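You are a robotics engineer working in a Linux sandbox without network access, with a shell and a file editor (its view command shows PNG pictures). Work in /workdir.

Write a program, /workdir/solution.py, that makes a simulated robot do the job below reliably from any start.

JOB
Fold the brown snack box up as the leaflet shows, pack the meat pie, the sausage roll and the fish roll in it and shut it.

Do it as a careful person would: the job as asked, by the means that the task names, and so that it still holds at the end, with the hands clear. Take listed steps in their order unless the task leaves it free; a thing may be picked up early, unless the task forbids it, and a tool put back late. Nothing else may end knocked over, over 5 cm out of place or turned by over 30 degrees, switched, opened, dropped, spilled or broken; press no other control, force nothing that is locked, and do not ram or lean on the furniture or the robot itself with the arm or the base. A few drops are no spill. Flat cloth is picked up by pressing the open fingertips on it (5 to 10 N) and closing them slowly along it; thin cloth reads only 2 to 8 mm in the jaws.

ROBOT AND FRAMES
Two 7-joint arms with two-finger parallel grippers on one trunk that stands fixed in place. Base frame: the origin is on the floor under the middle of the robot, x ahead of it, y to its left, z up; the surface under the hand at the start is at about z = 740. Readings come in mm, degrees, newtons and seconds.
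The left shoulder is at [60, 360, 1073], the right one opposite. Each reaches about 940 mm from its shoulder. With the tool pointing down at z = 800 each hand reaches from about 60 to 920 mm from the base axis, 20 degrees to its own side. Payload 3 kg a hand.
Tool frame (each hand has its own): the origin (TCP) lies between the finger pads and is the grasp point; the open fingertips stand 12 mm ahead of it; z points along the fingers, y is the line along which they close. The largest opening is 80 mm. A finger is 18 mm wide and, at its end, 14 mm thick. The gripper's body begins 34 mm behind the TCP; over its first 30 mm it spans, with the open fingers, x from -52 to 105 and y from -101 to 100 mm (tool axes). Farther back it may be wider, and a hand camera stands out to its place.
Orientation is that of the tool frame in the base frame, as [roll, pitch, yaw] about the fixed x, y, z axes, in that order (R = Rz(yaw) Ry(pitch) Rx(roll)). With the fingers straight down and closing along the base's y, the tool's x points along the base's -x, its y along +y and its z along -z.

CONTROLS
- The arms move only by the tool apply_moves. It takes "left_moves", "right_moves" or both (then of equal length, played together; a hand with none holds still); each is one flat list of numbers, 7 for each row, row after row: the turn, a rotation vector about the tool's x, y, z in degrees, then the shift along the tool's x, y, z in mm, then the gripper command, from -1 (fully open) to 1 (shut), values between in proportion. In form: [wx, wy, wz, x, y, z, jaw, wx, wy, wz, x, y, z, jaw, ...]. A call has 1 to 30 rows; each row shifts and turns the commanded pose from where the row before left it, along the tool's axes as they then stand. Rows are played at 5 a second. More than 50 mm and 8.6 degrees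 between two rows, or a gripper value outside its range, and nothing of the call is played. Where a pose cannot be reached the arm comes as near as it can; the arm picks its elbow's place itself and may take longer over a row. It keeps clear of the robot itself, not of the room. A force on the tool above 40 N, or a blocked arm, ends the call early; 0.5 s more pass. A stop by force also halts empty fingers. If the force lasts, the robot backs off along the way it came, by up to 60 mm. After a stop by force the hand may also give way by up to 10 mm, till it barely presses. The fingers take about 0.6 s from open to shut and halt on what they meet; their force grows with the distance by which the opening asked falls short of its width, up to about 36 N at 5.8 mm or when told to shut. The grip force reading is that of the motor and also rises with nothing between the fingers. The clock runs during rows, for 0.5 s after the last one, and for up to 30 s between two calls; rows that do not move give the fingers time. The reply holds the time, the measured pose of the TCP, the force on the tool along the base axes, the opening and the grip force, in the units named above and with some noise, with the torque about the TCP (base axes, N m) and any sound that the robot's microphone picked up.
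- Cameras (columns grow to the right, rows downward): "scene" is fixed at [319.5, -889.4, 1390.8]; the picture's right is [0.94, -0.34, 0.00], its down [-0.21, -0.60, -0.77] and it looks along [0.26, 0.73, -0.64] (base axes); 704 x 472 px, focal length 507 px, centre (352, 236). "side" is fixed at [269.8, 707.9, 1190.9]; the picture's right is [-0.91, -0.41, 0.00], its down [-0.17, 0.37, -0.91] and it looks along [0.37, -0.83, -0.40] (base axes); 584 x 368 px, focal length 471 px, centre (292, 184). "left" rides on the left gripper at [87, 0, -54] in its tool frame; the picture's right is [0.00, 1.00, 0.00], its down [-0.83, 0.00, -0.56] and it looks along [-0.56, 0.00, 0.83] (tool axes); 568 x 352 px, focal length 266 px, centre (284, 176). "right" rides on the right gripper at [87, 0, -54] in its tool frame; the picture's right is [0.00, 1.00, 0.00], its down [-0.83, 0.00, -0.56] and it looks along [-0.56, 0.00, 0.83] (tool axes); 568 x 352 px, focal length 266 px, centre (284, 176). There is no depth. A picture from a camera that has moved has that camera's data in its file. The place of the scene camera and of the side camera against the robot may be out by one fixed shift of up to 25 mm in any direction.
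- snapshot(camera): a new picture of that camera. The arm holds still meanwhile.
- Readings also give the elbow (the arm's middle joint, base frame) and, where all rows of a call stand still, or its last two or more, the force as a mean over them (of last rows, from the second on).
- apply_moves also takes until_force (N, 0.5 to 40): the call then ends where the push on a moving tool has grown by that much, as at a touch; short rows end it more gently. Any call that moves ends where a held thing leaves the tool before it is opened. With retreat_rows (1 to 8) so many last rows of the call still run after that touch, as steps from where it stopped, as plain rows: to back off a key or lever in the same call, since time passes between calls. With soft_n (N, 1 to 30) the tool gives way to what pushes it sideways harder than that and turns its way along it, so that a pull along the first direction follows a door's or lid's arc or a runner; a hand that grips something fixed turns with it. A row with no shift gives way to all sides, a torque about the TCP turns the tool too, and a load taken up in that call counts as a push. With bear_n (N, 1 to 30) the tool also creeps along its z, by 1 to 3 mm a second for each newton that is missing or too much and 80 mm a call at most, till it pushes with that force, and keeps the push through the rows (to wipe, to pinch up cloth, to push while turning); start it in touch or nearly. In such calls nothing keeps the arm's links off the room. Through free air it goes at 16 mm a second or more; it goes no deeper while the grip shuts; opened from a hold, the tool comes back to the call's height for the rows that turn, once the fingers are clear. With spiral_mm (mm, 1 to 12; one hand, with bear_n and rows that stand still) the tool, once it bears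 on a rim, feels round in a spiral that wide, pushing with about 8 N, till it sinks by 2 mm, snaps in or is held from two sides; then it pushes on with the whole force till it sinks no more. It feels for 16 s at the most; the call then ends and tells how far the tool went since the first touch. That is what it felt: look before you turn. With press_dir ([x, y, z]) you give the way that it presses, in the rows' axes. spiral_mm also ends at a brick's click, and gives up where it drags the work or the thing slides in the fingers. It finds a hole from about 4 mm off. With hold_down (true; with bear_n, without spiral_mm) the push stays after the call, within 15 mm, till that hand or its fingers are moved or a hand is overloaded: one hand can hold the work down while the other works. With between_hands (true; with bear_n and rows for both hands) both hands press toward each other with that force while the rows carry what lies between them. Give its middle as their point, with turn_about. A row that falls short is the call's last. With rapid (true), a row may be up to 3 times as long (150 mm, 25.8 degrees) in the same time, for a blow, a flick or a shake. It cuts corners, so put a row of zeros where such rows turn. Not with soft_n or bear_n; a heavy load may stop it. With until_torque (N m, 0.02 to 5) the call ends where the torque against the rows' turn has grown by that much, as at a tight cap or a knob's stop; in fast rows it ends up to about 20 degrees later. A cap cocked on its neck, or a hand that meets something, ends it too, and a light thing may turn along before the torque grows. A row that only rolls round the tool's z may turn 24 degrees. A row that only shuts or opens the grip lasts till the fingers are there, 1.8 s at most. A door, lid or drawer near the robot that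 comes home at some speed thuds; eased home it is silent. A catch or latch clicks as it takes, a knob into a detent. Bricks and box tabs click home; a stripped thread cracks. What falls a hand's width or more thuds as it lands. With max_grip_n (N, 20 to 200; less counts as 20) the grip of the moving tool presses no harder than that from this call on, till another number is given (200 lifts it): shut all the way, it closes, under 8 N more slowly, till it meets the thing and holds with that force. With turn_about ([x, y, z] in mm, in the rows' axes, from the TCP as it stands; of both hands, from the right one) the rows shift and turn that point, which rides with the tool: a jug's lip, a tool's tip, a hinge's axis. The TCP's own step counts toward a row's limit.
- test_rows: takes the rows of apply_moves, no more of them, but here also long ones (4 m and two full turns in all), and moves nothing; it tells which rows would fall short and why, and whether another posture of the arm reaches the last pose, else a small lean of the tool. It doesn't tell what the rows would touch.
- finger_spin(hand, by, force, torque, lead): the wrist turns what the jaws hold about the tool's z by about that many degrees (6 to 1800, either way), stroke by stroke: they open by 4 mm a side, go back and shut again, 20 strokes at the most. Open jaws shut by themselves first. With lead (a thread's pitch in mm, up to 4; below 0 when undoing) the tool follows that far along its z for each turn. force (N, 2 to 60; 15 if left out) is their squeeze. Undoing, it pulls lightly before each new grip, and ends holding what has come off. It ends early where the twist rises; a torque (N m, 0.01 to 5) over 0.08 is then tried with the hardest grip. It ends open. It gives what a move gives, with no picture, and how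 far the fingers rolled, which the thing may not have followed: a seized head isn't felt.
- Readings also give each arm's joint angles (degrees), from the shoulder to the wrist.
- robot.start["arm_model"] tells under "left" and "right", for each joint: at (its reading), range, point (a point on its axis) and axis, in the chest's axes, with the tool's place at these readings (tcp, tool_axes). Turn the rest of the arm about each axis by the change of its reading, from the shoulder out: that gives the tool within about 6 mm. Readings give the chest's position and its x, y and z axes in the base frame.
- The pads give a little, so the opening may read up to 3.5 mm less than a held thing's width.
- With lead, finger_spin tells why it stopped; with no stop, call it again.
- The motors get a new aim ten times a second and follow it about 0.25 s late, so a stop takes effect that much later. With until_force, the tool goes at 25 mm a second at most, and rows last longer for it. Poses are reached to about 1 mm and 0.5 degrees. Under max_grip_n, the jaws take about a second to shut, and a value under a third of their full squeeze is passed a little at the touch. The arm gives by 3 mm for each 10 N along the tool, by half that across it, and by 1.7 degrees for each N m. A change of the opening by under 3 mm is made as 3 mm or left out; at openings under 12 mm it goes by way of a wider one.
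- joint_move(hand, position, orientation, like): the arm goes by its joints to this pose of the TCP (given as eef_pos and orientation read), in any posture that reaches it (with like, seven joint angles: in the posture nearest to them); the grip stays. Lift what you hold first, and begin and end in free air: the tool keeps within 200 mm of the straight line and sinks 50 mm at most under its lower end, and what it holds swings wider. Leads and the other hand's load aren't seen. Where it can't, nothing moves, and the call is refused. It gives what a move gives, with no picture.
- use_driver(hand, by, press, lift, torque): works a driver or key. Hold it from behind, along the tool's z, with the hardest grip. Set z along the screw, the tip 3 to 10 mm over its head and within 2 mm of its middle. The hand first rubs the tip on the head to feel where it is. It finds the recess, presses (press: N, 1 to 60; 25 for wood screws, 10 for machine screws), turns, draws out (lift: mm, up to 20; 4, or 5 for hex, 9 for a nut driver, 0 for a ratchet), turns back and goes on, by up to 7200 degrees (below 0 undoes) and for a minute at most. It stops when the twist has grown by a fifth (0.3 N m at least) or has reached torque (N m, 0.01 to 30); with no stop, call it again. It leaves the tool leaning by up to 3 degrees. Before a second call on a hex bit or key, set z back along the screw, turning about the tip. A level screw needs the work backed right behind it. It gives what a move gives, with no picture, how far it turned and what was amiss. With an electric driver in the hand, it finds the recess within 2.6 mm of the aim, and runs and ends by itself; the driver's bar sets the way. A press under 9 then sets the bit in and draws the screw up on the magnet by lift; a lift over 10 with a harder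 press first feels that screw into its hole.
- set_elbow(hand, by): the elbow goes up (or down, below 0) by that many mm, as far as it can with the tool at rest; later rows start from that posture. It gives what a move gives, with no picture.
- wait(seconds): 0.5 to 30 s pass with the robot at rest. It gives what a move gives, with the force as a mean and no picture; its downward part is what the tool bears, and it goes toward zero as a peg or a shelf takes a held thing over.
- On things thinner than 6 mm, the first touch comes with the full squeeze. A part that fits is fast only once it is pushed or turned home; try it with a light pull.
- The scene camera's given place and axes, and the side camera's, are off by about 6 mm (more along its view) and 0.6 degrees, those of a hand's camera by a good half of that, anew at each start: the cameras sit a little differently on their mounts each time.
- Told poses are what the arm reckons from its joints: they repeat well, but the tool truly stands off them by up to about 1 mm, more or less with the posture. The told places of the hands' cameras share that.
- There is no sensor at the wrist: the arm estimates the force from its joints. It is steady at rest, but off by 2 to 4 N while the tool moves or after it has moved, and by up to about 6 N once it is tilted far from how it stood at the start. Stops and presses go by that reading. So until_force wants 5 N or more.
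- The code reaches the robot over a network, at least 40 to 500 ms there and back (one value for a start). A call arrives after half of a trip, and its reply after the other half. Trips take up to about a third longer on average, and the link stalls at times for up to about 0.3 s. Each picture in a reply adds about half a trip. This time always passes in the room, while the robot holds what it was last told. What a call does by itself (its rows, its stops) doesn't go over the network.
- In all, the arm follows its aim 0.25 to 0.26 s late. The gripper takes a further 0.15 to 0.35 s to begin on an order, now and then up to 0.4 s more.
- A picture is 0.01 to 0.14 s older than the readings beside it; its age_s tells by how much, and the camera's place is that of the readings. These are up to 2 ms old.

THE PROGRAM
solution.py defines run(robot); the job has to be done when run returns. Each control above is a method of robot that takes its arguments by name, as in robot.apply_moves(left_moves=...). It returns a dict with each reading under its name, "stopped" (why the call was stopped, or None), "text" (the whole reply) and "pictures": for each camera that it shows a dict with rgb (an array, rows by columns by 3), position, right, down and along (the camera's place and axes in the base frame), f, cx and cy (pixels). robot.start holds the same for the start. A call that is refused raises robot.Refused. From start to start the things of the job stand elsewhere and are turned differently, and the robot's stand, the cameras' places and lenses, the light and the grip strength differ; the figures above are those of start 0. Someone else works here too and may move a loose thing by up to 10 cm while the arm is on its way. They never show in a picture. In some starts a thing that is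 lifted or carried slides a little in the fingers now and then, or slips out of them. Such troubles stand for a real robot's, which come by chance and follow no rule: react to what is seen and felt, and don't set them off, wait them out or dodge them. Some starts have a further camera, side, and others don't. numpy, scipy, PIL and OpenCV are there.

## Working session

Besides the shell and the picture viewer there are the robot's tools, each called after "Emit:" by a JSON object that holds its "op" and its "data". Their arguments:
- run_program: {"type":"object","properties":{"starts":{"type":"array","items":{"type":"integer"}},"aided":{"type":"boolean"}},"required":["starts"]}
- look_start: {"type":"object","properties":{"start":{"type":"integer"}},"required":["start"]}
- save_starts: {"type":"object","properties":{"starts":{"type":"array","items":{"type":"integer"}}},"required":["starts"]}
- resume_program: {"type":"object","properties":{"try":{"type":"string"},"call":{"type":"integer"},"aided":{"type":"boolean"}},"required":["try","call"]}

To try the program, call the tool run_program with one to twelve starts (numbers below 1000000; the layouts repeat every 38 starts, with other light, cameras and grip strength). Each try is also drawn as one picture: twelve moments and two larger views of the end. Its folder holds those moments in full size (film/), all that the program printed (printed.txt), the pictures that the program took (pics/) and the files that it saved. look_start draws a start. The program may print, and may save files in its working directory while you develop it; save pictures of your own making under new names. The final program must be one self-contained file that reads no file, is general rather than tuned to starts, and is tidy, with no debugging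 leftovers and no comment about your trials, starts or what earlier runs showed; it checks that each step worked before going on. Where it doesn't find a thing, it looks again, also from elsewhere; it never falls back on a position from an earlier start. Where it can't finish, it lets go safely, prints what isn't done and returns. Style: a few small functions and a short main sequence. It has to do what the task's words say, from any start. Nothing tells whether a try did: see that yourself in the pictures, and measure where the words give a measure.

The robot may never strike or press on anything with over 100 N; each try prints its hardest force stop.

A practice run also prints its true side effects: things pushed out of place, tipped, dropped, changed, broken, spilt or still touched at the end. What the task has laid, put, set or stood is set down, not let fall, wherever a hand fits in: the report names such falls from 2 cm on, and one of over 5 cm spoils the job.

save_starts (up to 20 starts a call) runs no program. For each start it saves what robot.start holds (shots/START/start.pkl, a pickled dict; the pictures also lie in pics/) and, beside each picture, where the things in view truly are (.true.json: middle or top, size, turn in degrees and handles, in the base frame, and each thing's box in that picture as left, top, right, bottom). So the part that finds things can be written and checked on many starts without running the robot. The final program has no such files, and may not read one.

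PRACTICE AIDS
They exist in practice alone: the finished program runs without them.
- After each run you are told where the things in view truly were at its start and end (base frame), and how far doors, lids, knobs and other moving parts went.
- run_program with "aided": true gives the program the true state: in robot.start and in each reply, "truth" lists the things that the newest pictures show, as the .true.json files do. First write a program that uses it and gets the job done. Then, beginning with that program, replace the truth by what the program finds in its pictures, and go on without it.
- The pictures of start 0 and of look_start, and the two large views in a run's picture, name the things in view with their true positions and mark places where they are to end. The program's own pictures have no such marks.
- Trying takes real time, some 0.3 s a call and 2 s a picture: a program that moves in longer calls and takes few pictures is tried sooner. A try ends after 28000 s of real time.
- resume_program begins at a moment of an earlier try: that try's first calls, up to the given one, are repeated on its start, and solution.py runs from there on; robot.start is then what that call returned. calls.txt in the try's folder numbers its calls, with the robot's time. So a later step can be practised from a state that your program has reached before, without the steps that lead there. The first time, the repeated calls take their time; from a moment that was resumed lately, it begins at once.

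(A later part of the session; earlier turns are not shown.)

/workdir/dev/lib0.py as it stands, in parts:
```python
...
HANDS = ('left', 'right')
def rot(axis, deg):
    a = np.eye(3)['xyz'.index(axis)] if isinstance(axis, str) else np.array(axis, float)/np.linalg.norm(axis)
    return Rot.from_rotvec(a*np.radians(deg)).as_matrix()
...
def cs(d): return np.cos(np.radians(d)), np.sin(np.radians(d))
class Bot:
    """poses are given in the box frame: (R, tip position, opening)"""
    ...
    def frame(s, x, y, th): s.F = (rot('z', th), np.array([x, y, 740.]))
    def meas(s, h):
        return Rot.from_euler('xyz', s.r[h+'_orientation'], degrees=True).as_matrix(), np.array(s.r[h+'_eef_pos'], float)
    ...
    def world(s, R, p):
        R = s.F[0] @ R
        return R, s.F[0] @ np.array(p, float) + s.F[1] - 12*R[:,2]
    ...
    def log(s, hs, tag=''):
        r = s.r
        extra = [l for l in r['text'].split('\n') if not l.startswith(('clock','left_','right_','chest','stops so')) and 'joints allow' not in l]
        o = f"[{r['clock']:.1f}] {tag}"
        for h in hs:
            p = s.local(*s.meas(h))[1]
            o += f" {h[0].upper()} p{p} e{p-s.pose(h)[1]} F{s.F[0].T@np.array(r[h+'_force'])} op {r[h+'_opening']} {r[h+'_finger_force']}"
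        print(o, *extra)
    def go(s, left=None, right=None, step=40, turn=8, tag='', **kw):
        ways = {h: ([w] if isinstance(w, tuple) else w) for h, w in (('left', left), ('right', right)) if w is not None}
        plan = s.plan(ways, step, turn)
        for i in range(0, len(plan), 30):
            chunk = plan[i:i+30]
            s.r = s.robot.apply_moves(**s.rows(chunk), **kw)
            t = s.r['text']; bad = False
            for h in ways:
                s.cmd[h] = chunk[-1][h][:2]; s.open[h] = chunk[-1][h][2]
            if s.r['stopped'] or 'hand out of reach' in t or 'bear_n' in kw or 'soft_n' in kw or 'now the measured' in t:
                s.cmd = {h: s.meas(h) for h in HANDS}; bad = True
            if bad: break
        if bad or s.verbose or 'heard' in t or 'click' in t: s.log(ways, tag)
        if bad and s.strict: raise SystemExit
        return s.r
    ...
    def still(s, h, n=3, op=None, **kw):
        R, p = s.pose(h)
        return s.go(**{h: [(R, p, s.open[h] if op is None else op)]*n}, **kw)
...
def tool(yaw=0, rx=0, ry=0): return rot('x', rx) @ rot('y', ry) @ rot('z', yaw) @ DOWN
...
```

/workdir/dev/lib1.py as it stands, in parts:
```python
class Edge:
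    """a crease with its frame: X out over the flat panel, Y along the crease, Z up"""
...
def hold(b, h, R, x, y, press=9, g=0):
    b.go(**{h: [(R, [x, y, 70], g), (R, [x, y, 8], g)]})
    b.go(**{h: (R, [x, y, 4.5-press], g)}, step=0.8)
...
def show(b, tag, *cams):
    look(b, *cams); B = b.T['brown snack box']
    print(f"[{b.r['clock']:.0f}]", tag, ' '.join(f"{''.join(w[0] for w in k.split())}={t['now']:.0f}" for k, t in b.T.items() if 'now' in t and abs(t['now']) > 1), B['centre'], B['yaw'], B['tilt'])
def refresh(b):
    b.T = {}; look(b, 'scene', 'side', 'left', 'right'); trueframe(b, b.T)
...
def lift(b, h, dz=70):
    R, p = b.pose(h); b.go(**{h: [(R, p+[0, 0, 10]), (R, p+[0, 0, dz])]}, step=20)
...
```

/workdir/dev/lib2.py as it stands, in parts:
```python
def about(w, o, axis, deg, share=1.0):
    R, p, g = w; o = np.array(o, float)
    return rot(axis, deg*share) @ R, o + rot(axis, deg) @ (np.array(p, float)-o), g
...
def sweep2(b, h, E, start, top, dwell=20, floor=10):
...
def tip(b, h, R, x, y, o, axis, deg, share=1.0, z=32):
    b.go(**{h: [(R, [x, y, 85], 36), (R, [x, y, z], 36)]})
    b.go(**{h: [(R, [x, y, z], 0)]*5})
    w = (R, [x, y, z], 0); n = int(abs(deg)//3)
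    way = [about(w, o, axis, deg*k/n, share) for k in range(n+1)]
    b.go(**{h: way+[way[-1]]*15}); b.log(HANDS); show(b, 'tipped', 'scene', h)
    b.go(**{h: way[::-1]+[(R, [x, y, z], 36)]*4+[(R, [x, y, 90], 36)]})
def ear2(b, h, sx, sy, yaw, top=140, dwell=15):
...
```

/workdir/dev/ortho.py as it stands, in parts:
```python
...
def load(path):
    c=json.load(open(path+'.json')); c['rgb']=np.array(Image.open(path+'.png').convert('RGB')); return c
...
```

View /workdir/runs/028_start18/film.png

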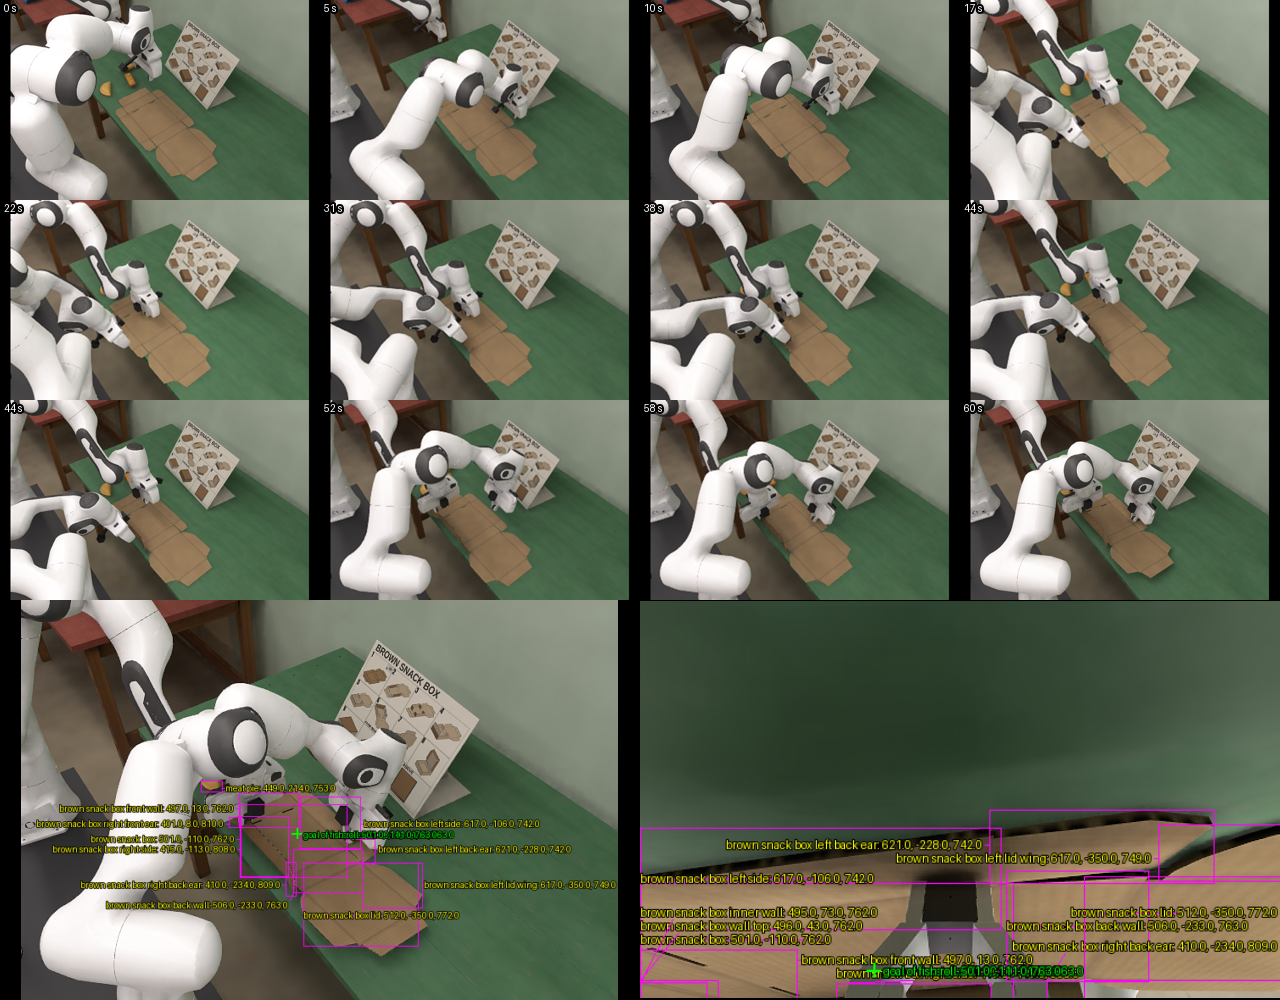

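```bash
cd /workdir; python - <<'E'
import pickle,numpy as np
np.set_printoptions(precision=3,suppress=True,linewidth=160)
s=pickle.load(open('shots/18/start.pkl','rb'))
print(s.keys())
for h in ('left','right'):
    m=s['arm_model'][h]; print(h,type(m))
    for k,v in (m.items() if isinstance(m,dict) else enumerate(m)):
        if isinstance(v,list) and isinstance(v[0],dict):
            for j in v: print('  ',j)
        else: print(k,v)
E
cat > dev/e13.py <<'E'
def run(robot):
    b = Bot(robot); b.frame(497.6, -110.8, 2)
    def pr():
        for h in HANDS: print(h, b.r[h+'_joint angles'], b.r[h+'_elbow'], b.r[h+'_eef_pos'], b.r[h+'_orientation'])
    pr()
    for by in (-30, -50):
        b.r = robot.set_elbow(hand='right', by=by); print(b.r['text'][-300:]); pr(); robot.snapshot(camera='scene'); robot.snapshot(camera='side')
E
cat dev/lib0.py dev/lib1.py dev/lib2.py dev/e13.py > solution.py
```

```text
dict_keys(['stopped', 'text', 'clock', 'left_eef_pos', 'left_orientation', 'left_force', 'left_wrist_torque', 'left_opening', 'left_finger_force', 'left_joint angles', 'left_elbow', 'right_eef_pos', 'right_orientation', 'right_force', 'right_wrist_torque', 'right_opening', 'right_finger_force', 'right_joint angles', 'right_elbow', 'chest position', 'chest axes', 'pictures', 'arm_model'])
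left <class 'dict'>
at [5.49, 4.65, 0.05, 126.5, 0.0, 48.86, 5.52]
range [[-164.0, 164.0], [-99.0, 99.0], [-164.0, 164.0], [6.0, 174.0], [-164.0, 164.0], [-33.0, 179.0], [-209.0, 119.0]]
point [[60.0, 360.0, 0.0], [60.0, 360.0, 0.0], [85.5, 357.5, 315.0], [167.3, 349.6, 308.3], [509.2, 316.5, 117.7], [509.2, 316.5, 117.7], [596.7, 308.0, 10.7]]
axis [[0.0, 0.0, -1.0], [0.0957, 0.9954, 0.0], [-0.0807, 0.0078, -0.9967], [0.0965, 0.9953, -0.0001], [-0.7495, 0.0727, 0.658], [0.0965, 0.9953, -0.0001], [0.0002, 0.0001, 1.0]]
slides [False, False, False, False, False, False, False]
tcp [596.7, 307.9, -89.3]
tool_axes [[-1.0, 0.0003, 0.0002], [0.0003, 1.0, -0.0001], [-0.0002, -0.0001, -1.0]]
right <class 'dict'>
at [25.49, -3.2, 4.92, 125.64, 0.41, 57.54, 30.4]
range [[-164.0, 164.0], [-99.0, 99.0], [-164.0, 164.0], [6.0, 174.0], [-164.0, 164.0], [-33.0, 179.0], [-209.0, 119.0]]
point [[60.0, -360.0, 0.0], [60.0, -360.0, 0.0], [44.1, -367.6, 315.5], [115.1, -325.9, 320.1], [433.1, -140.0, 183.7], [433.1, -140.0, 183.7], [509.1, -95.6, 76.7]]
axis [[0.0, 0.0, 1.0], [-0.4304, 0.9026, 0.0], [-0.0504, -0.024, 0.9984], [-0.5061, 0.8624, -0.0048], [0.7291, 0.4249, -0.5365], [-0.5028, 0.8644, 0.0013], [-0.0004, 0.0012, -1.0]]
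slides [False, False, False, False, False, False, False]
tcp [509.1, -95.5, -23.3]
tool_axes [[-1.0, 0.0037, 0.0004], [0.0037, 1.0, 0.0012], [-0.0004, 0.0012, -1.0]]
```

Emit:
{"op": "resume_program", "data": {"try": "028_start18", "call": 30}}

```text
start 18: the program ran to its end; ended at 65 s after 6 calls; force stops 0; side effects: snack box right side is still touched; snack box left side is still touched; picture: runs/029_start18/film.png
truly, at the start (base frame, mm): brown snack box middle [546.0, -108.0, 741.0], turned 180.0 degrees; meat pie middle [449.0, 214.0, 753.0], turned 61.0 degrees; brown snack box inside top [546.0, -110.0, 743.0], turned 180.0 degrees; sausage roll middle [597.0, 192.0, 753.0], turned 77.0 degrees; fish roll middle [654.0, 291.0, 752.0], turned 3.0 degrees; brown snack box right side middle [428.0, -107.0, 741.0], turned to 0.0 degrees (shut 90.0, open 0.0); brown snack box front wall middle [547.0, 15.0, 741.0], turned to -0.0 degrees (shut 90.0, open 0.0); brown snack box right front ear middle [429.0, 15.0, 741.0], turned to -0.0 degrees (shut 90.0, open 0.0); brown snack box back wall middle [545.0, -231.0, 741.0], turned to -0.0 degrees (shut 90.0, open 0.0); brown snack box inner wall middle [547.0, 75.0, 741.0], turned to -0.0 degrees (shut 90.0, open 0.0); brown snack box wall top middle [547.0, 45.0, 741.0], turned to -0.0 degrees (shut 90.0, open 0.0); brown snack box left side middle [664.0, -109.0, 741.0], turned to 0.0 degrees (shut 90.0, open 0.0); brown snack box right back ear middle [427.0, -230.0, 741.0], turned to 0.0 degrees (shut 90.0, open 0.0); brown snack box left front ear middle [665.0, 14.0, 741.0], turned to -0.0 degrees (shut 90.0, open 0.0); brown snack box left back ear middle [663.0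, -231.0, 741.0], turned to 0.0 degrees (shut 90.0, open 0.0); brown snack box lid middle [544.0, -349.0, 741.0], turned to 0.0 degrees (shut 90.0, open 0.0)
truly, at the end (base frame, mm): brown snack box middle [501.0, -110.0, 762.0], turned -178.0 degrees; meat pie middle [449.0, 214.0, 753.0], turned 61.0 degrees; brown snack box inside top [502.0, -111.0, 764.0], turned -178.0 degrees; sausage roll middle [597.0, 192.0, 753.0], turned 77.0 degrees; fish roll middle [654.0, 291.0, 752.0], turned 3.0 degrees; brown snack box left back ear middle [621.0, -228.0, 742.0], turned to 0.7 degrees (shut 90.0, open 0.0); brown snack box right front ear middle [402.0, 8.0, 810.0], turned to -19.1 degrees (shut 90.0, open 0.0); brown snack box right side middle [415.0, -113.0, 809.0], turned to 85.0 degrees (shut 90.0, open 0.0); brown snack box left side middle [617.0, -105.0, 742.0], turned to 11.8 degrees (shut 90.0, open 0.0); brown snack box front wall middle [497.0, 14.0, 763.0], turned to 0.0 degrees (shut 90.0, open 0.0); brown snack box back wall middle [506.0, -233.0, 763.0], turned to 3.5 degrees (shut 90.0, open 0.0); brown snack box wall top middle [496.0, 44.0, 763.0], turned to -0.0 degrees (shut 90.0, open 0.0); brown snack box inner wall middle [495.0, 73.0, 763.0], turned to -0.0 degrees (shut 90.0, open 0.0); brown snack box left lid wing middle [617.0, -350.0, 749.0], turned to 1.3 degrees (shut 90.0, open 0.0); brown snack box right back ear middle [410.0, -234.0, 809.0], turned to -19.0 degrees (shut 90.0, open 0.0); brown snack box left front ear middle [613.0, 17.0, 742.0], turned to 0.0 degrees (shut 90.0, open 0.0)
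truly, parts that move: brown snack box right side turns from 90 (shut) to 0 (open) degrees: 0 at the start, 0 to 150.2 on the way, 85 at the end; brown snack box front wall turns from 90 (shut) to 0 (open) degrees: -0 at the start, -0 to 0.1 on the way, 0 at the end; brown snack box right front ear turns from 90 (shut) to 0 (open) degrees: -0 at the start, -41.7 to -0 on the way, -19.1 at the end; brown snack box back wall turns from 90 (shut) to 0 (open) degrees: -0 at the start, -0 to 3.9 on the way, 3.5 at the end; brown snack box inner wall turns from 90 (shut) to 0 (open) degrees: -0 at the start, -0 to -0 on the way, -0 at the end; brown snack box wall top turns from 90 (shut) to 0 (open) degrees: -0 at the start, -0 to -0 on the way, -0 at the end; brown snack box left side turns from 90 (shut) to 0 (open) degrees: 0 at the start, -0.1 to 12.3 on the way, 11.8 at the end; brown snack box right back ear turns from 90 (shut) to 0 (open) degrees: 0 at the start, -41.6 to 0 on the way, -19 at the end
left [12.6, 27.5, 33.7, 126.2, -16.9, 36.6, -30.0] [252.0, 270.0, 1321.8] [415.3, -41.3, 830.9] [-173.1, -0.1, 92.0]
right [45.6, 54.3, -35.3, 92.8, 36.2, 72.1, -177.0] [300.7, -182.1, 1202.9] [614.0, -181.7, 758.6] [175.1, 25.6, -9.2]
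t_torque: [-0.21, -0.17, 0.28]
right_opening: 0.0
right_finger_force: 19.9
right_joint angles: [-23.6, 62.2, 48.5, 92.4, -37.8, 72.9, -134.0]
right_elbow: [364.0, -426.2, 1172.1]
chest position: [-0.3, -0.3, 1072.7]
chest axes: [[1.0, -0.0002, 0.0002], [0.0002, 1.0, 0.0001], [-0.0002, -0.0001, 1.0]]
left [12.6, 27.4, 33.8, 126.3, -16.8, 36.5, -30.0] [251.0, 270.0, 1322.2] [415.5, -41.4, 831.4] [-173.2, 0.0, 92.0]
right [-23.6, 62.2, 48.5, 92.4, -37.8, 72.9, -134.0] [364.0, -426.2, 1172.1] [615.2, -181.5, 758.5] [174.9, 25.4, -9.3]
t_torque: [-0.11, -0.19, 0.32]
right_opening: 0.0
right_finger_force: 20.8
right_joint angles: [-31.5, 73.0, 61.4, 91.2, -52.0, 80.6, -127.5]
right_elbow: [364.9, -462.1, 1128.2]
chest position: [-0.2, -0.2, 1072.7]
chest axes: [[1.0, -0.0001, 0.0001], [0.0001, 1.0, 0.0001], [-0.0001, -0.0001, 1.0]]
left [12.6, 27.4, 33.8, 126.3, -16.8, 36.5, -30.0] [251.0, 270.0, 1322.2] [415.7, -41.2, 831.3] [-173.1, 0.0, 92.0]
right [-31.5, 73.0, 61.4, 91.2, -52.0, 80.6, -127.5] [364.9, -462.1, 1128.2] [615.3, -181.1, 758.5] [175.2, 25.4, -9.1]
```

```bash
cd /workdir; cat runs/028_start18/calls.txt | tr '\n' ';' | sed 's/apply_moves/m/g; s/snapshot/s/g'; cat >> dev/lib2.py <<'E'

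def swing(b, h, R, p, yaw, g=None, out=20):
    Rw, pw = b.world(R, p); s = 1 if h == 'right' else -1
    az = np.degrees(np.arctan2(s*pw[1]+360, pw[0]-60)); th = np.degrees(np.arctan2(b.F[0][1, 0], b.F[0][0, 0]))
    like = [az-out, 25, out, 115, -10, 70, az-s*(yaw+th)]
    t0 = b.r['clock']
    b.r = b.robot.joint_move(hand=h, position=[float(v) for v in pw], orientation=[float(v) for v in Rot.from_matrix(Rw).as_euler('xyz', degrees=True)], like=[float(v) for v in like])
    b.cmd = {k: b.meas(k) for k in HANDS}
    print(f"swing {h} {b.r['clock']-t0:.1f}s", np.array(b.r[h+'_joint angles']), b.r[h+'_elbow'], b.meas(h)[1]-pw, b.r['text'].split('\n')[0][:150])
E
cat > dev/e12.py <<'E'
def run(robot):
    b = Bot(robot); refresh(b)
    RP = tool(180, ry=20)
    lift(b, 'right', 60)
    swing(b, 'left', tool(-90), [-91.5, 100, 140], -90)
    swing(b, 'right', RP, [140, -75, 140], 180)
    hold(b, 'right', RP, 108, -75, press=1)
    tip(b, 'left', tool(-90), -94.5, 70, (91.5, 0, 1.35), 'y', 33, 0.6, z=38)
    lift(b, 'right'); refresh(b); show(b, 'creased')
    RH = tool(0, rx=-12)
    b.go(left=[(RH, [-25, 35, 100], 0)], right=(tool(180, ry=25), [170, -35, 70], 0))
    hold(b, 'left', RH, -25, 35, press=8)
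    sweep2(b, 'right', Edge(91.5, -35, 0, 180, 53.2), 15, 158)
    lift(b, 'left', 100); refresh(b)
    b.go(left=[(tool(-90), [0, 180, 100], 0)], right=(tool(90), [130, -150, 100], 0))
    hold(b, 'left', tool(-90), 0, 185, press=7, g=80)
    ear2(b, 'right', 1, -1, 90); ear2(b, 'right', -1, -1, 90)
    lift(b, 'left', 100); refresh(b)
    hold(b, 'right', tool(90), 0, -170, press=7, g=80)
    ear2(b, 'left', 1, 1, -90); ear2(b, 'left', -1, 1, -90)
    lift(b, 'right', 100); refresh(b); show(b, 'end')
E
cat dev/lib0.py dev/lib1.py dev/lib2.py dev/e12.py > solution.py
```

```text
1 2.8 s m;2 5.0 s m;3 6.3 s m;4 8.3 s m;5 9.7 s m;6 9.8 s s;7 10.0 s s;8 10.2 s s;9 10.3 s s;10 17.3 s m;11 18.5 s m;12 22.3 s m;13 23.7 s m;14 30.8 s m;15 33.6 s m;16 38.2 s m;17 38.3 s s;18 42.0 s m;19 42.1 s s;20 44.0 s m;21 44.1 s s;22 44.3 s s;23 44.4 s s;24 44.6 s s;25 52.0 s m;26 53.2 s m;27 54.8 s m;28 56.3 s m;29 58.3 s m;30 60.1 s m;
```

Emit:
{"op": "resume_program", "data": {"try": "028_start18", "call": 20, "aided": true}}

```text
start 18: the program ran to its end; ended at 121 s after 40 calls; force stops 1, the hardest at 40 N; side effects: snack box inner is still touched; snack box left back ear is still touched; picture: runs/030_start18/film.png
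truly, at the start (base frame, mm): brown snack box middle [546.0, -108.0, 741.0], turned 180.0 degrees; meat pie middle [449.0, 214.0, 753.0], turned 61.0 degrees; brown snack box inside top [546.0, -110.0, 743.0], turned 180.0 degrees; sausage roll middle [597.0, 192.0, 753.0], turned 77.0 degrees; fish roll middle [654.0, 291.0, 752.0], turned 3.0 degrees; brown snack box right side middle [428.0, -107.0, 741.0], turned to 0.0 degrees (shut 90.0, open 0.0); brown snack box front wall middle [547.0, 15.0, 741.0], turned to -0.0 degrees (shut 90.0, open 0.0); brown snack box right front ear middle [429.0, 15.0, 741.0], turned to -0.0 degrees (shut 90.0, open 0.0); brown snack box back wall middle [545.0, -231.0, 741.0], turned to -0.0 degrees (shut 90.0, open 0.0); brown snack box inner wall middle [547.0, 75.0, 741.0], turned to -0.0 degrees (shut 90.0, open 0.0); brown snack box wall top middle [547.0, 45.0, 741.0], turned to -0.0 degrees (shut 90.0, open 0.0); brown snack box left side middle [664.0, -109.0, 741.0], turned to 0.0 degrees (shut 90.0, open 0.0); brown snack box right back ear middle [427.0, -230.0, 741.0], turned to 0.0 degrees (shut 90.0, open 0.0); brown snack box left front ear middle [665.0, 14.0, 741.0], turned to -0.0 degrees (shut 90.0, open 0.0); brown snack box left back ear middle [663.0, -231.0, 741.0], turned to 0.0 degrees (shut 90.0, open 0.0); brown snack box lid middle [544.0, -349.0, 741.0], turned to 0.0 degrees (shut 90.0, open 0.0)
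truly, at the end (base frame, mm): brown snack box middle [463.0, -96.0, 742.0], turned 171.0 degrees; meat pie middle [449.0, 214.0, 753.0], turned 61.0 degrees; brown snack box inside top [463.0, -98.0, 743.0], turned 171.0 degrees; sausage roll middle [597.0, 192.0, 753.0], turned 77.0 degrees; fish roll middle [654.0, 291.0, 752.0], turned 3.0 degrees; brown snack box inner wall middle [490.0, 84.0, 741.0], turned to 0.3 degrees (shut 90.0, open 0.0); brown snack box wall top middle [486.0, 55.0, 742.0], turned to -0.3 degrees (shut 90.0, open 0.0); brown snack box left back ear middle [529.0, -230.0, 768.0], turned to 9.7 degrees (shut 90.0, open 0.0); brown snack box front wall middle [481.0, 26.0, 742.0], turned to 0.1 degrees (shut 90.0, open 0.0); brown snack box left front ear middle [577.0, 10.0, 768.0], turned to -13.6 degrees (shut 90.0, open 0.0); brown snack box back wall middle [444.0, -218.0, 742.0], turned to -0.4 degrees (shut 90.0, open 0.0); brown snack box left side middle [552.0, -110.0, 768.0], turned to 92.7 degrees (shut 90.0, open 0.0); brown snack box right front ear middle [379.0, 39.0, 767.0], turned to -19.0 degrees (shut 90.0, open 0.0); brown snack box left lid wing middle [533.0, -354.0, 742.0], turned to 1.3 degrees (shut 90.0, open 0.0); brown snack box lid middle [426.0, -335.0, 741.0], turned to 0.3 degrees (shut 90.0, open 0.0); brown snack box right side middle [370.0, -82.0, 768.0], turned to 86.0 degrees (shut 90.0, open 0.0)
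truly, parts that move: brown snack box right side turns from 90 (shut) to 0 (open) degrees: 0 at the start, 0 to 150.2 on the way, 86 at the end; brown snack box front wall turns from 90 (shut) to 0 (open) degrees: -0 at the start, -0 to 0.1 on the way, 0.1 at the end; brown snack box right front ear turns from 90 (shut) to 0 (open) degrees: -0 at the start, -41.7 to -0 on the way, -19 at the end; brown snack box back wall turns from 90 (shut) to 0 (open) degrees: -0 at the start, -0.4 to 8.4 on the way, -0.4 at the end; brown snack box inner wall turns from 90 (shut) to 0 (open) degrees: -0 at the start, -0 to 0.3 on the way, 0.3 at the end; brown snack box wall top turns from 90 (shut) to 0 (open) degrees: -0 at the start, -0.3 to -0 on the way, -0.3 at the end; brown snack box left side turns from 90 (shut) to 0 (open) degrees: 0 at the start, -0.1 to 147.8 on the way, 92.7 at the end; brown snack box right back ear turns from 90 (shut) to 0 (open) degrees: 0 at the start, -41.6 to 0 on the way, -19 at the end
frame [ 497.6 -110.8] 2.0
swing left 3.3s [ -3.5  15.5  49.9 135.5 -20.3  35.9 -26.1] [199.1, 304.9, 1362.9] [-0.2 -0.2  0.1] clock: 49.4
swing right 8.4s [   7.6   34.2    9.7   94.6   -0.6   70.9 -165. ] [301.0, -314.1, 1287.9] [-0.1  0.2 -0.2] clock: 57.8
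[70.5]  L p[-46.9  70.8 133.9] e[-2.4  0.8  0.5] F[-4.6  3.6 -2.5] op 2.6 25.9 R p[110.6 -75.    8.3] e[ 2.6 -0.   4.8] F[ 2.3 -0.3 10. ] op 0.0 20.8
[70] tipped rs=81 rbe=-19 ls=27 rfe=-19 bw=8 llw=2 l=3 [514.0, -110.0, 793.0] -178.0 31
frame [ 498.1 -111.3] 2.2
[78] creased rfe=-19 rs=86 ls=7 llw=1 rbe=-19 [498.0, -111.0, 741.0] -178.0 0
[101.3]  L p[-25.5  35.2   4.1] e[-0.5  0.2  7.6] F[-4.7  0.4 17.1] op 0.0 18.1 R p[ 62.4 -34.7  21.8] e[2.3 0.3 6.8] F[ 1.  -2.3 16.2] op 0.0 20.8
[101] swept rfe=-19 lbe=-32 rs=86 ls=148 llw=1 rbe=-19 lfe=-32 [496.0, -112.0, 741.0] -179.0 0
[105] rest rfe=-19 lbe=-14 rs=86 ls=86 llw=1 rbe=-19 lfe=-14 [497.0, -112.0, 741.0] -179.0 0
frame [ 496.6 -111.8] 1.4
[120.6]  R p[  57.2 -119.2   15.4] e[0. 0. 0.] F[ 0.8 -1.9 -0.7] op 0.0 20.7 stopped in row 16 (left hand): the force on the tool passed its limit at 40 N (the readings are from after the stop); the commanded pose is now the measured one
```

```bash
cd /workdir; cat runs/030_start18/calls.txt | tr '\n' ';' | sed 's/apply_moves/m/g; s/snapshot/s/g'; cat >> dev/lib2.py <<'E'

def ear3(b, h, sx, sy, yaw, a0=-16, top=143, r=41, z=29):
    o = (91.5*sx, 93.2*sy, 0)
    def P(a, g, z=z): return about((tool(yaw), [o[0], o[1]+sy*r, z], g), o, 'z', a*sx*sy)
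    b.go(**{h: [P(a0, 40, 85), P(a0, 40)]})
    b.go(**{h: [P(a0, 0)]*4+[P(a, 0) for a in np.linspace(a0, top, 21)[1:]]})
    b.still(h, 15); b.log(HANDS); show(b, 'ear', h, 'scene')
    b.go(**{h: [P(a, 0) for a in np.linspace(top, 85, 9)[1:]]+[P(85, 24)]*3+[P(85, 24, 85)]})
    show(b, 'rest', h, 'scene')
E
cat > dev/e12.py <<'E'
def run(robot):
    b = Bot(robot); refresh(b)
    swing(b, 'left', tool(-90), [0, 185, 140], -90)
    b.go(right=(tool(90), [100, -140, 100], 40))
    hold(b, 'left', tool(-90), 0, 185, press=7)
    ear3(b, 'right', 1, -1, 90); ear3(b, 'right', -1, -1, -90)
    lift(b, 'left', 100); refresh(b)
    b.go(right=[(tool(45), [0, -200, 100], 0), (tool(90), [0, -180, 100], 0)])
    hold(b, 'right', tool(90), 0, -180, press=7)
    ear3(b, 'left', 1, 1, -90); 
    b.go(left=(tool(90), [-100, 140, 100], 40))
    ear3(b, 'left', -1, 1, 90)
    lift(b, 'right', 100); refresh(b); show(b, 'end')
E
cat dev/lib0.py dev/lib1.py dev/lib2.py dev/e12.py > solution.py
```

```text
1 2.8 s m;2 5.0 s m;3 6.3 s m;4 8.3 s m;5 9.7 s m;6 9.8 s s;7 10.0 s s;8 10.2 s s;9 10.3 s s;10 17.3 s m;11 18.5 s m;12 22.3 s m;13 23.7 s m;14 30.8 s m;15 33.6 s m;16 38.2 s m;17 38.3 s s;18 42.0 s m;19 42.1 s s;20 44.0 s m;21 44.1 s s;22 44.3 s s;23 44.4 s s;24 44.6 s s;25 46.1 s m;26 49.4 s joint_move;27 57.8 s joint_move;28 59.3 s m;29 61.1 s m;30 62.5 s m;31 64.5 s m;32 70.5 s m;33 70.7 s s;34 70.8 s s;35 75.7 s m;36 77.9 s m;37 78.0 s s;38 78.2 s s;39 78.4 s s;40 78.5 s s;41 81.6 s m;42 83.0 s m;43 86.6 s m;44 87.8 s m;45 94.5 s m;46 96.7 s m;47 101.3 s m;48 101.4 s s;49 105.1 s m;50 105.2 s s;51 107.1 s m;52 107.2 s s;53 107.4 s s;54 107.6 s s;55 107.8 s s;56 111.0 s m;57 112.2 s m;58 115.7 s m;59 116.9 s m;60 120.6 s m;
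```

```bash
cd /workdir; python - <<'E'
s=open('dev/lib2.py').read()
s=s.replace("""    def P(a, g, z=z): return about((tool(yaw), [o[0], o[1]+sy*r, z], g), o, 'z', a*sx*sy)""","""    def P(a, g, z=z): return tool(yaw+sx*sy*(a*0.88+4)), about((tool(yaw), [o[0], o[1]+sy*r, z], g), o, 'z', a*sx*sy)[1], g""")
open('dev/lib2.py','w').write(s)
E
cat > dev/e12.py <<'E'
def run(robot):
    b = Bot(robot); refresh(b)
    swing(b, 'left', tool(-90), [0, 185, 140], -90)
    b.go(right=(tool(90), [100, -140, 100], 40))
    hold(b, 'left', tool(-90), 0, 185, press=7)
    ear3(b, 'right', 1, -1, 90); ear3(b, 'right', -1, -1, 90)
    lift(b, 'left', 100); refresh(b)
    b.go(right=[(tool(90), [0, -180, 100], 0)])
    hold(b, 'right', tool(90), 0, -180, press=7)
    ear3(b, 'left', 1, 1, -90); ear3(b, 'left', -1, 1, -90)
    lift(b, 'right', 100); refresh(b); show(b, 'end')
E
cat dev/lib0.py dev/lib1.py dev/lib2.py dev/e12.py > solution.py
```

```text
(no output)
```

Emit:
{"op": "resume_program", "data": {"try": "030_start18", "call": 51, "aided": true}}

```text
start 18: the program ran to its end; ended at 196 s after 53 calls; force stops 0; side effects: none; picture: runs/031_start18/film.png
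truly, at the start (base frame, mm): brown snack box middle [546.0, -108.0, 741.0], turned 180.0 degrees; meat pie middle [449.0, 214.0, 753.0], turned 61.0 degrees; brown snack box inside top [546.0, -110.0, 743.0], turned 180.0 degrees; sausage roll middle [597.0, 192.0, 753.0], turned 77.0 degrees; fish roll middle [654.0, 291.0, 752.0], turned 3.0 degrees; brown snack box right side middle [428.0, -107.0, 741.0], turned to 0.0 degrees (shut 90.0, open 0.0); brown snack box front wall middle [547.0, 15.0, 741.0], turned to -0.0 degrees (shut 90.0, open 0.0); brown snack box right front ear middle [429.0, 15.0, 741.0], turned to -0.0 degrees (shut 90.0, open 0.0); brown snack box back wall middle [545.0, -231.0, 741.0], turned to -0.0 degrees (shut 90.0, open 0.0); brown snack box inner wall middle [547.0, 75.0, 741.0], turned to -0.0 degrees (shut 90.0, open 0.0); brown snack box wall top middle [547.0, 45.0, 741.0], turned to -0.0 degrees (shut 90.0, open 0.0); brown snack box left side middle [664.0, -109.0, 741.0], turned to 0.0 degrees (shut 90.0, open 0.0); brown snack box right back ear middle [427.0, -230.0, 741.0], turned to 0.0 degrees (shut 90.0, open 0.0); brown snack box left front ear middle [665.0, 14.0, 741.0], turned to -0.0 degrees (shut 90.0, open 0.0); brown snack box left back ear middle [663.0, -231.0, 741.0], turned to 0.0 degrees (shut 90.0, open 0.0); brown snack box lid middle [544.0, -349.0, 741.0], turned to 0.0 degrees (shut 90.0, open 0.0)
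truly, at the end (base frame, mm): brown snack box middle [493.0, -112.0, 742.0], turned -178.0 degrees; meat pie middle [449.0, 214.0, 753.0], turned 61.0 degrees; brown snack box inside top [493.0, -114.0, 743.0], turned -178.0 degrees; sausage roll middle [597.0, 192.0, 753.0], turned 77.0 degrees; brown snack box right front ear middle [426.0, -13.0, 769.0], turned to 75.4 degrees (shut 90.0, open 0.0); brown snack box front wall middle [489.0, 11.0, 742.0], turned to 0.4 degrees (shut 90.0, open 0.0); brown snack box wall top middle [489.0, 41.0, 742.0], turned to -0.1 degrees (shut 90.0, open 0.0); brown snack box back wall middle [497.0, -235.0, 742.0], turned to -0.0 degrees (shut 90.0, open 0.0); brown snack box lid middle [500.0, -353.0, 741.0], turned to 0.0 degrees (shut 90.0, open 0.0); brown snack box right side middle [400.0, -115.0, 768.0], turned to 87.1 degrees (shut 90.0, open 0.0); brown snack box right back ear middle [432.0, -214.0, 769.0], turned to 75.6 degrees (shut 90.0, open 0.0); brown snack box left back ear middle [561.0, -211.0, 770.0], turned to 75.1 degrees (shut 90.0, open 0.0); brown snack box left front ear middle [555.0, -9.0, 770.0], turned to 75.4 degrees (shut 90.0, open 0.0); brown snack box inner wall middle [488.0, 71.0, 742.0], turned to 0.1 degrees (shut 90.0, open 0.0); brown snack box right lid wing middle [392.0, -360.0, 742.0], turned to 0.2 degrees (shut 90.0, open 0.0); brown snack box left lid wing middle [608.0, -353.0, 742.0], turned to 1.3 degrees (shut 90.0, open 0.0)
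truly, parts that move: brown snack box right side turns from 90 (shut) to 0 (open) degrees: 0 at the start, 0 to 90.6 on the way, 87.1 at the end; brown snack box front wall turns from 90 (shut) to 0 (open) degrees: -0 at the start, -0 to 0.6 on the way, 0.4 at the end; brown snack box right front ear turns from 90 (shut) to 0 (open) degrees: -0 at the start, -19.1 to 132.2 on the way, 75.4 at the end; brown snack box back wall turns from 90 (shut) to 0 (open) degrees: -0 at the start, -0.2 to 8.4 on the way, -0 at the end; brown snack box inner wall turns from 90 (shut) to 0 (open) degrees: -0 at the start, -0 to 0.3 on the way, 0.1 at the end; brown snack box wall top turns from 90 (shut) to 0 (open) degrees: -0 at the start, -0.3 to -0 on the way, -0.1 at the end; brown snack box left side turns from 90 (shut) to 0 (open) degrees: 0 at the start, 0 to 147.8 on the way, 86 at the end; brown snack box right back ear turns from 90 (shut) to 0 (open) degrees: 0 at the start, -19 to 132.7 on the way, 75.6 at the end
frame [ 496.6 -111.8] 1.3
swing left 3.7s [-18.4  18.5  51.  132.8 -23.8  37.7 -38.3] [221.9, 346.0, 1355.8] [ 0.3 -0.1 -0.2] clock: 110.8
[129.6]  L p[  0.7 185.5   3. ] e[0.7 0.5 5.5] F[-2.1  4.1 16.3] op 0.0 17.8 R p[ 67.2 -63.5  29.6] e[ 0.4 -3.1  0.6] F[-0.2 -6.7  2.6] op 2.7 26.0
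[130] ear ls=91 rs=86 lbe=132 rfe=-19 lfe=-14 rbe=-19 llw=1 [502.0, -111.0, 742.0] -177.0 0
[134] rest ls=86 rs=86 lbe=75 rfe=-19 lfe=-14 rbe=-19 llw=1 [498.0, -111.0, 742.0] -178.0 0
[146.4]  L p[  0.9 185.6   3. ] e[0.9 0.6 5.5] F[-1.4  5.  16.8] op 0.0 18.0 R p[-65.7 -62.2  29.6] e[ 1.1 -1.7  0.6] F[ 1.7 -3.8  1.2] op 2.7 26.1
[146] ear ls=86 rs=91 lbe=75 rfe=-19 lfe=-14 rbe=133 llw=1 [493.0, -111.0, 741.0] 180.0 0
[150] rest ls=86 rs=87 lbe=75 rfe=-19 lfe=-14 rbe=76 llw=1 [496.0, -111.0, 742.0] -180.0 0
frame [ 495.1 -111. ] 0.5
[172.0]  L p[67.2 63.  28.8] e[ 0.4  2.6 -0.2] F[-1.3  8.1  2.5] op 2.7 26.0 R p[   2.2 -181.8    3.6] e[ 2.2 -1.8  6.1] F[-0.7 -5.8 16.3] op 0.0 20.5
[172] ear rbe=76 rs=87 lbe=75 rfe=-19 lfe=132 ls=91 llw=1 [500.0, -112.0, 741.0] 179.0 0
[176] rest rbe=76 rs=87 lbe=75 rfe=-19 lfe=76 ls=86 llw=1 [496.0, -112.0, 742.0] -179.0 0
[188.6]  L p[-65.6  61.9  29.3] e[1.3 1.5 0.3] F[4.3 6.3 3.4] op 2.7 26.7 R p[   2.9 -181.     3.7] e[ 2.9 -1.   6.2] F[ 1.3 -4.9 15.7] op 0.0 20.3
[189] ear rbe=76 rs=90 lbe=75 rfe=132 lfe=75 ls=86 llw=1 [492.0, -112.0, 741.0] -178.0 0
[193] rest rbe=76 rs=87 lbe=75 rfe=75 lfe=75 ls=86 llw=1 [494.0, -112.0, 742.0] -178.0 0
frame [ 493.  -111.8] 1.7
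[195] end rfe=75 rs=87 rbe=76 lbe=75 lfe=75 llw=1 ls=86 [493.0, -112.0, 742.0] -178.0 0
```

```bash
cd /workdir; tail -1 runs/031_start18/calls.txt; cat >> dev/lib2.py <<'E'

def side(yaw, y, z, lean, g=0, corner=9, x=0):
    """closed fingers, long axis along X; (y, z) is the tip corner on the -y (corner=9) or +y (corner=-9) side; lean>0: top toward +y"""
    R = rot('x', -lean); return R @ tool(yaw), np.array([x, y, z]) + R @ [0, corner, 0], g
E
cat > dev/e12.py <<'E'
def run(robot):
    b = Bot(robot); refresh(b)
    RP = tool(-90, rx=-15)
    b.go(left=[(tool(-100), [-40, 150, 110], 0), (RP, [0, 135, 100], 0)], right=(tool(90), [-94, -40, 100], 36))
    hold(b, 'left', RP, 0, 122, press=3)
    tip(b, 'right', tool(90), -93.5, -40, (0, 96.5, 1.35), 'x', -36, 0.4, z=35)
    lift(b, 'left'); refresh(b); show(b, 'creased')
    swing(b, 'right', tool(0), [0, -125, 140], 0)
    b.go(left=[side(-90, 235, 70, 25)], right=(tool(0), [0, -125, 100], 80))
    hold(b, 'right', tool(0, rx=-1), 0, -125, press=7, g=80)
    b.go(left=[side(-90, 230, 10.5, 25)])
    b.go(left=[side(-90, *p, 25) for p in ((203, 10.5), (198, 25), (188, 42))], step=5); show(b, 'a', 'scene', 'left')
    b.go(left=[side(-90, *p, 25) for p in ((166, 68), (137, 82))], step=6); show(b, 'b', 'scene', 'left'); b.log(HANDS)
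    b.go(left=[side(-90, *p) for p in ((108, 83, 22), (86, 74, 15), (66, 66, 5))], step=6); show(b, 'c', 'scene', 'left'); b.log(HANDS)
    for p in ((68, 55, 0), (58, 42, 0), (61, 26, 0), (75, 16, -3), (85, 14, -5), (92, 14, -5)):
        b.go(left=[side(-90, *p, corner=-9)], step=4); show(b, str(p), 'scene', 'left'); b.log(HANDS)
    b.go(left=[side(-90, 75, 16, -3, corner=-9), side(-90, 70, 100, 0, corner=-9)], step=15)
    lift(b, 'right', 100); refresh(b); show(b, 'end')
E
cat dev/lib0.py dev/lib1.py dev/lib2.py dev/e12.py > solution.py
```

```text
104 195.6 s snapshot
```

Emit:
{"op": "resume_program", "data": {"try": "031_start18", "call": 104, "aided": true}}

```text
start 18: the program ran to its end; ended at 258 s after 56 calls; force stops 0; side effects: none; picture: runs/032_start18/film.png
truly, at the start (base frame, mm): brown snack box middle [546.0, -108.0, 741.0], turned 180.0 degrees; meat pie middle [449.0, 214.0, 753.0], turned 61.0 degrees; brown snack box inside top [546.0, -110.0, 743.0], turned 180.0 degrees; sausage roll middle [597.0, 192.0, 753.0], turned 77.0 degrees; fish roll middle [654.0, 291.0, 752.0], turned 3.0 degrees; brown snack box right side middle [428.0, -107.0, 741.0], turned to 0.0 degrees (shut 90.0, open 0.0); brown snack box front wall middle [547.0, 15.0, 741.0], turned to -0.0 degrees (shut 90.0, open 0.0); brown snack box right front ear middle [429.0, 15.0, 741.0], turned to -0.0 degrees (shut 90.0, open 0.0); brown snack box back wall middle [545.0, -231.0, 741.0], turned to -0.0 degrees (shut 90.0, open 0.0); brown snack box inner wall middle [547.0, 75.0, 741.0], turned to -0.0 degrees (shut 90.0, open 0.0); brown snack box wall top middle [547.0, 45.0, 741.0], turned to -0.0 degrees (shut 90.0, open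 0.0); brown snack box left side middle [664.0, -109.0, 741.0], turned to 0.0 degrees (shut 90.0, open 0.0); brown snack box right back ear middle [427.0, -230.0, 741.0], turned to 0.0 degrees (shut 90.0, open 0.0); brown snack box left front ear middle [665.0, 14.0, 741.0], turned to -0.0 degrees (shut 90.0, open 0.0); brown snack box left back ear middle [663.0, -231.0, 741.0], turned to 0.0 degrees (shut 90.0, open 0.0); brown snack box lid middle [544.0, -349.0, 741.0], turned to 0.0 degrees (shut 90.0, open 0.0)
truly, at the end (base frame, mm): brown snack box middle [494.0, -113.0, 741.0], turned -179.0 degrees; meat pie middle [449.0, 212.0, 753.0], turned 61.0 degrees; brown snack box inside top [494.0, -115.0, 743.0], turned -179.0 degrees; fish roll middle [654.0, 291.0, 752.0], turned 3.0 degrees; brown snack box inner wall middle [491.0, -4.0, 804.0], turned to 1.3 degrees (shut 90.0, open 0.0); brown snack box wall top middle [491.0, 17.0, 783.0], turned to 87.2 degrees (shut 90.0, open 0.0); brown snack box right back ear middle [422.0, -215.0, 776.0], turned to 75.5 degrees (shut 90.0, open 0.0); brown snack box front wall middle [491.0, 2.0, 761.0], turned to 47.8 degrees (shut 90.0, open 0.0); brown snack box left back ear middle [571.0, -212.0, 776.0], turned to 75.0 degrees (shut 90.0, open 0.0); brown snack box back wall middle [497.0, -236.0, 742.0], turned to 0.0 degrees (shut 90.0, open 0.0); brown snack box right front ear middle [418.0, -26.0, 776.0], turned to 98.8 degrees (shut 90.0, open 0.0); brown snack box left front ear middle [566.0, -22.0, 777.0], turned to 98.4 degrees (shut 90.0, open 0.0); brown snack box right side middle [393.0, -115.0, 766.0], turned to 69.5 degrees (shut 90.0, open 0.0); brown snack box left side middle [595.0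, -111.0, 766.0], turned to 68.7 degrees (shut 90.0, open 0.0); brown snack box lid middle [500.0, -354.0, 742.0], turned to -0.0 degrees (shut 90.0, open 0.0); brown snack box right lid wing middle [392.0, -360.0, 742.0], turned to 0.2 degrees (shut 90.0, open 0.0)
truly, parts that move: brown snack box right side turns from 90 (shut) to 0 (open) degrees: 0 at the start, 0 to 90.6 on the way, 69.5 at the end; brown snack box front wall turns from 90 (shut) to 0 (open) degrees: -0 at the start, -0 to 106.9 on the way, 47.8 at the end; brown snack box right front ear turns from 90 (shut) to 0 (open) degrees: -0 at the start, -19 to 172 on the way, 98.8 at the end; brown snack box back wall turns from 90 (shut) to 0 (open) degrees: -0 at the start, -2.6 to 1.2 on the way, 0 at the end; brown snack box inner wall turns from 90 (shut) to 0 (open) degrees: -0 at the start, -0 to 10.7 on the way, 1.3 at the end; brown snack box wall top turns from 90 (shut) to 0 (open) degrees: -0 at the start, -0.3 to 157.8 on the way, 87.2 at the end; brown snack box left side turns from 90 (shut) to 0 (open) degrees: 0 at the start, 0 to 91.1 on the way, 68.7 at the end; brown snack box right back ear turns from 90 (shut) to 0 (open) degrees: 0 at the start, -19 to 132.7 on the way, 75.5 at the end
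75 llw=1 [493.0, -112.0, 742.0] -178.0 0
swing right 3.4s [ 28.4   2.6 -12.6 146.4   1.3  31.2  13.2] [152.1, -331.0, 1384.8] [0.3 0.1 0. ] clock: 222.7
[234] a fw=21 wt=8 rs=87 rfe=75 lfe=75 iw=8 rbe=76 ls=86 lbe=75 llw=1 [493.0, -113.0, 741.0] -178.0 0
[237] b fw=57 wt=7 rs=80 rfe=81 lfe=81 iw=6 rbe=76 bw=1 ls=79 lbe=75 llw=1 [494.0, -113.0, 743.0] -179.0 1
[237.3]  L p[  0.2 144.6  80.2] e[ 0.2 -0.5  2. ] F[ 1.6  3.5 -2.6] op 0.0 20.5 R p[   0.3 -126.4    3.8] e[ 0.3 -1.4  6.3] F[-1.8 -4.3 12.2] op 79.2 0.1
[241] c fw=100 wt=37 rs=75 rfe=146 lfe=132 iw=10 rbe=76 ls=70 lbe=75 llw=1 [494.0, -113.0, 741.0] -179.0 0
[241.1]  L p[ 1.3 76.5 68.2] e[1.3 1.5 3. ] F[3.  7.7 2.8] op 0.0 20.6 R p[   0.4 -126.3    3.5] e[ 0.4 -1.3  6. ] F[-0.7 -3.8 10.5] op 79.2 0.1
[243] (68, 55, 0) fw=104 wt=55 rs=70 rfe=148 lfe=147 iw=11 rbe=76 ls=71 lbe=75 llw=1 [494.0, -113.0, 741.0] -179.0 0
[243.1]  L p[ 1.8 61.8 61.4] e[1.8 2.8 6.4] F[-0.2 13.1 11.3] op 0.0 20.4 R p[   0.5 -126.5    3.6] e[ 0.5 -1.5  6.1] F[-0.2 -4.5 10.8] op 79.2 0.1
[245] (58, 42, 0) fw=107 wt=84 rs=67 rfe=163 lfe=163 iw=7 rbe=76 ls=67 lbe=75 llw=1 [494.0, -114.0, 741.0] -179.0 0
[245.1]  L p[ 1.5 48.2 47.4] e[ 1.5 -0.8  5.4] F[2.2 1.3 6.4] op 0.0 20.3 R p[   0.6 -126.7    3.6] e[ 0.6 -1.7  6.1] F[-0.8 -5.1 11.7] op 79.1 0.0
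[247] (61, 26, 0) fw=106 wt=114 rs=66 rfe=172 lfe=172 iw=7 rbe=76 ls=66 lbe=75 llw=1 [494.0, -114.0, 741.0] -179.0 0
[247.0]  L p[ 1.3 49.1 31.4] e[ 1.3 -2.9  5.4] F[ 1.  -3.3  6.4] op 0.0 20.4 R p[   0.6 -126.5    3.6] e[ 0.6 -1.5  6.1] F[-0.1 -4.9 10.9] op 79.2 0.1
[249] (75, 16, -3) fw=88 wt=142 rs=68 rfe=167 lfe=167 iw=7 rbe=76 ls=67 lbe=75 llw=1 [494.0, -113.0, 741.0] -179.0 0
[249.1]  L p[ 1.1 61.2 23.7] e[ 1.1 -4.8  8.2] F[ 3.8 -4.3  6.8] op 0.0 20.3 R p[   0.8 -126.2    3.7] e[ 0.8 -1.2  6.2] F[-0.6 -4.3 11.8] op 79.2 0.0
[251] (85, 14, -5) fw=69 wt=155 rs=68 rfe=158 lfe=158 iw=7 rbe=76 ls=68 lbe=75 llw=1 [494.0, -113.0, 741.0] -179.0 0
[250.7]  L p[ 0.7 75.3 15.8] e[ 0.7 -0.8  2.6] F[ 1.1 -3.1  0.5] op 0.0 20.5 R p[   0.8 -126.1    3.7] e[ 0.8 -1.1  6.2] F[-0.2 -3.5 11.1] op 79.4 0.1
[252] (92, 14, -5) fw=51 wt=158 rs=68 rfe=148 lfe=148 iw=8 rbe=76 ls=68 lbe=75 llw=1 [494.0, -113.0, 741.0] -179.0 0
[252.1]  L p[ 0.7 81.8 16.5] e[ 0.7 -1.2  3.3] F[ 1.6 -2.2  1.8] op 0.0 20.2 R p[   0.8 -126.     3.7] e[ 0.8 -1.   6.2] F[-0.2 -3.5 10.5] op 79.4 0.1
frame [ 494.1 -113. ] 1.3
[257] end iw=1 wt=87 rbe=76 fw=48 lbe=75 rfe=99 lfe=98 rs=70 ls=69 llw=1 [494.0, -113.0, 741.0] -179.0 0
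```

```bash
cd /workdir; cat >> dev/lib2.py <<'E'

def fork(yaw, y, z, lean, g, x=0):
    """long axis along Y; (y, z) is the middle of the -y finger's tip; lean>0: top toward +y"""
    R = rot('x', -lean); return R @ tool(yaw), np.array([x, y, z]) + R @ [0, g/2+7, 0], g
E
cat > dev/e12.py <<'E'
def ears(b):
    swing(b, 'left', tool(-90), [0, 185, 140], -90)
    b.go(right=(tool(90), [100, -140, 100], 40))
    hold(b, 'left', tool(-90), 0, 185, press=7)
    for sx in (1, -1): ear3(b, 'right', sx, -1, 90, top=156, r=45, z=25)
    lift(b, 'left', 100); refresh(b)
    b.go(right=[(tool(90), [0, -180, 100], 0)])
    hold(b, 'right', tool(90), 0, -180, press=7)
    for sx in (1, -1): ear3(b, 'left', sx, 1, -90, top=156, r=45, z=25)
    lift(b, 'right', 100); refresh(b); show(b, 'end')
def crease_inner(b):
    RP = tool(-90, rx=-15)
    b.go(left=[(tool(-100), [-40, 170, 110], 0), (RP, [0, 180, 100], 0)], right=(tool(90), [-94, -62, 100], 36))
    hold(b, 'left', RP, 0, 172, press=3)
    tip(b, 'right', tool(90), -93.5, -62, (0, 156.3, 1.35), 'x', -50, 0.25, z=35)
    lift(b, 'left'); refresh(b); show(b, 'creased')
def roll(b):
    b.go(left=[fork(0, 235, 70, 5, 0)], right=(tool(90), [0, -170, 100], 0))
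    hold(b, 'right', tool(90), 0, -170, press=9)
    b.go(left=[fork(0, 225, 5, 5, 0)])
    b.go(left=[fork(0, 156.3+53*cs(a)[0]+5, max(5, 53*cs(a)[1]-8), 5, 0) for a in range(15, 90, 5)], step=5); show(b, 'a', 'scene', 'left'); b.log(HANDS)
    for p in ((142, 65, 10, 15), (113, 74, 15, 28), (86, 72, 20, 34), (64, 62, 20, 36), (60, 48, 15, 34), (60, 32, 8, 32), (62, 18, 0, 30), (71.5, 18, 0, 20), (81.5, 18, 0, 10), (87, 18, 0, 0)):
        b.go(left=[fork(0, *p)], step=4); show(b, str(p), 'scene', 'left'); b.log(['left'])
    b.still('left', 5); b.log(['left'])
    b.still('left', 4, op=30); lift(b, 'left', 80)
    lift(b, 'right', 100); refresh(b); show(b, 'end')
def run(robot):
    b = Bot(robot); refresh(b)
    ears(b); crease_inner(b); roll(b)
E
cat dev/lib0.py dev/lib1.py dev/lib2.py dev/e12.py > solution.py
```

```text
(no output)
```

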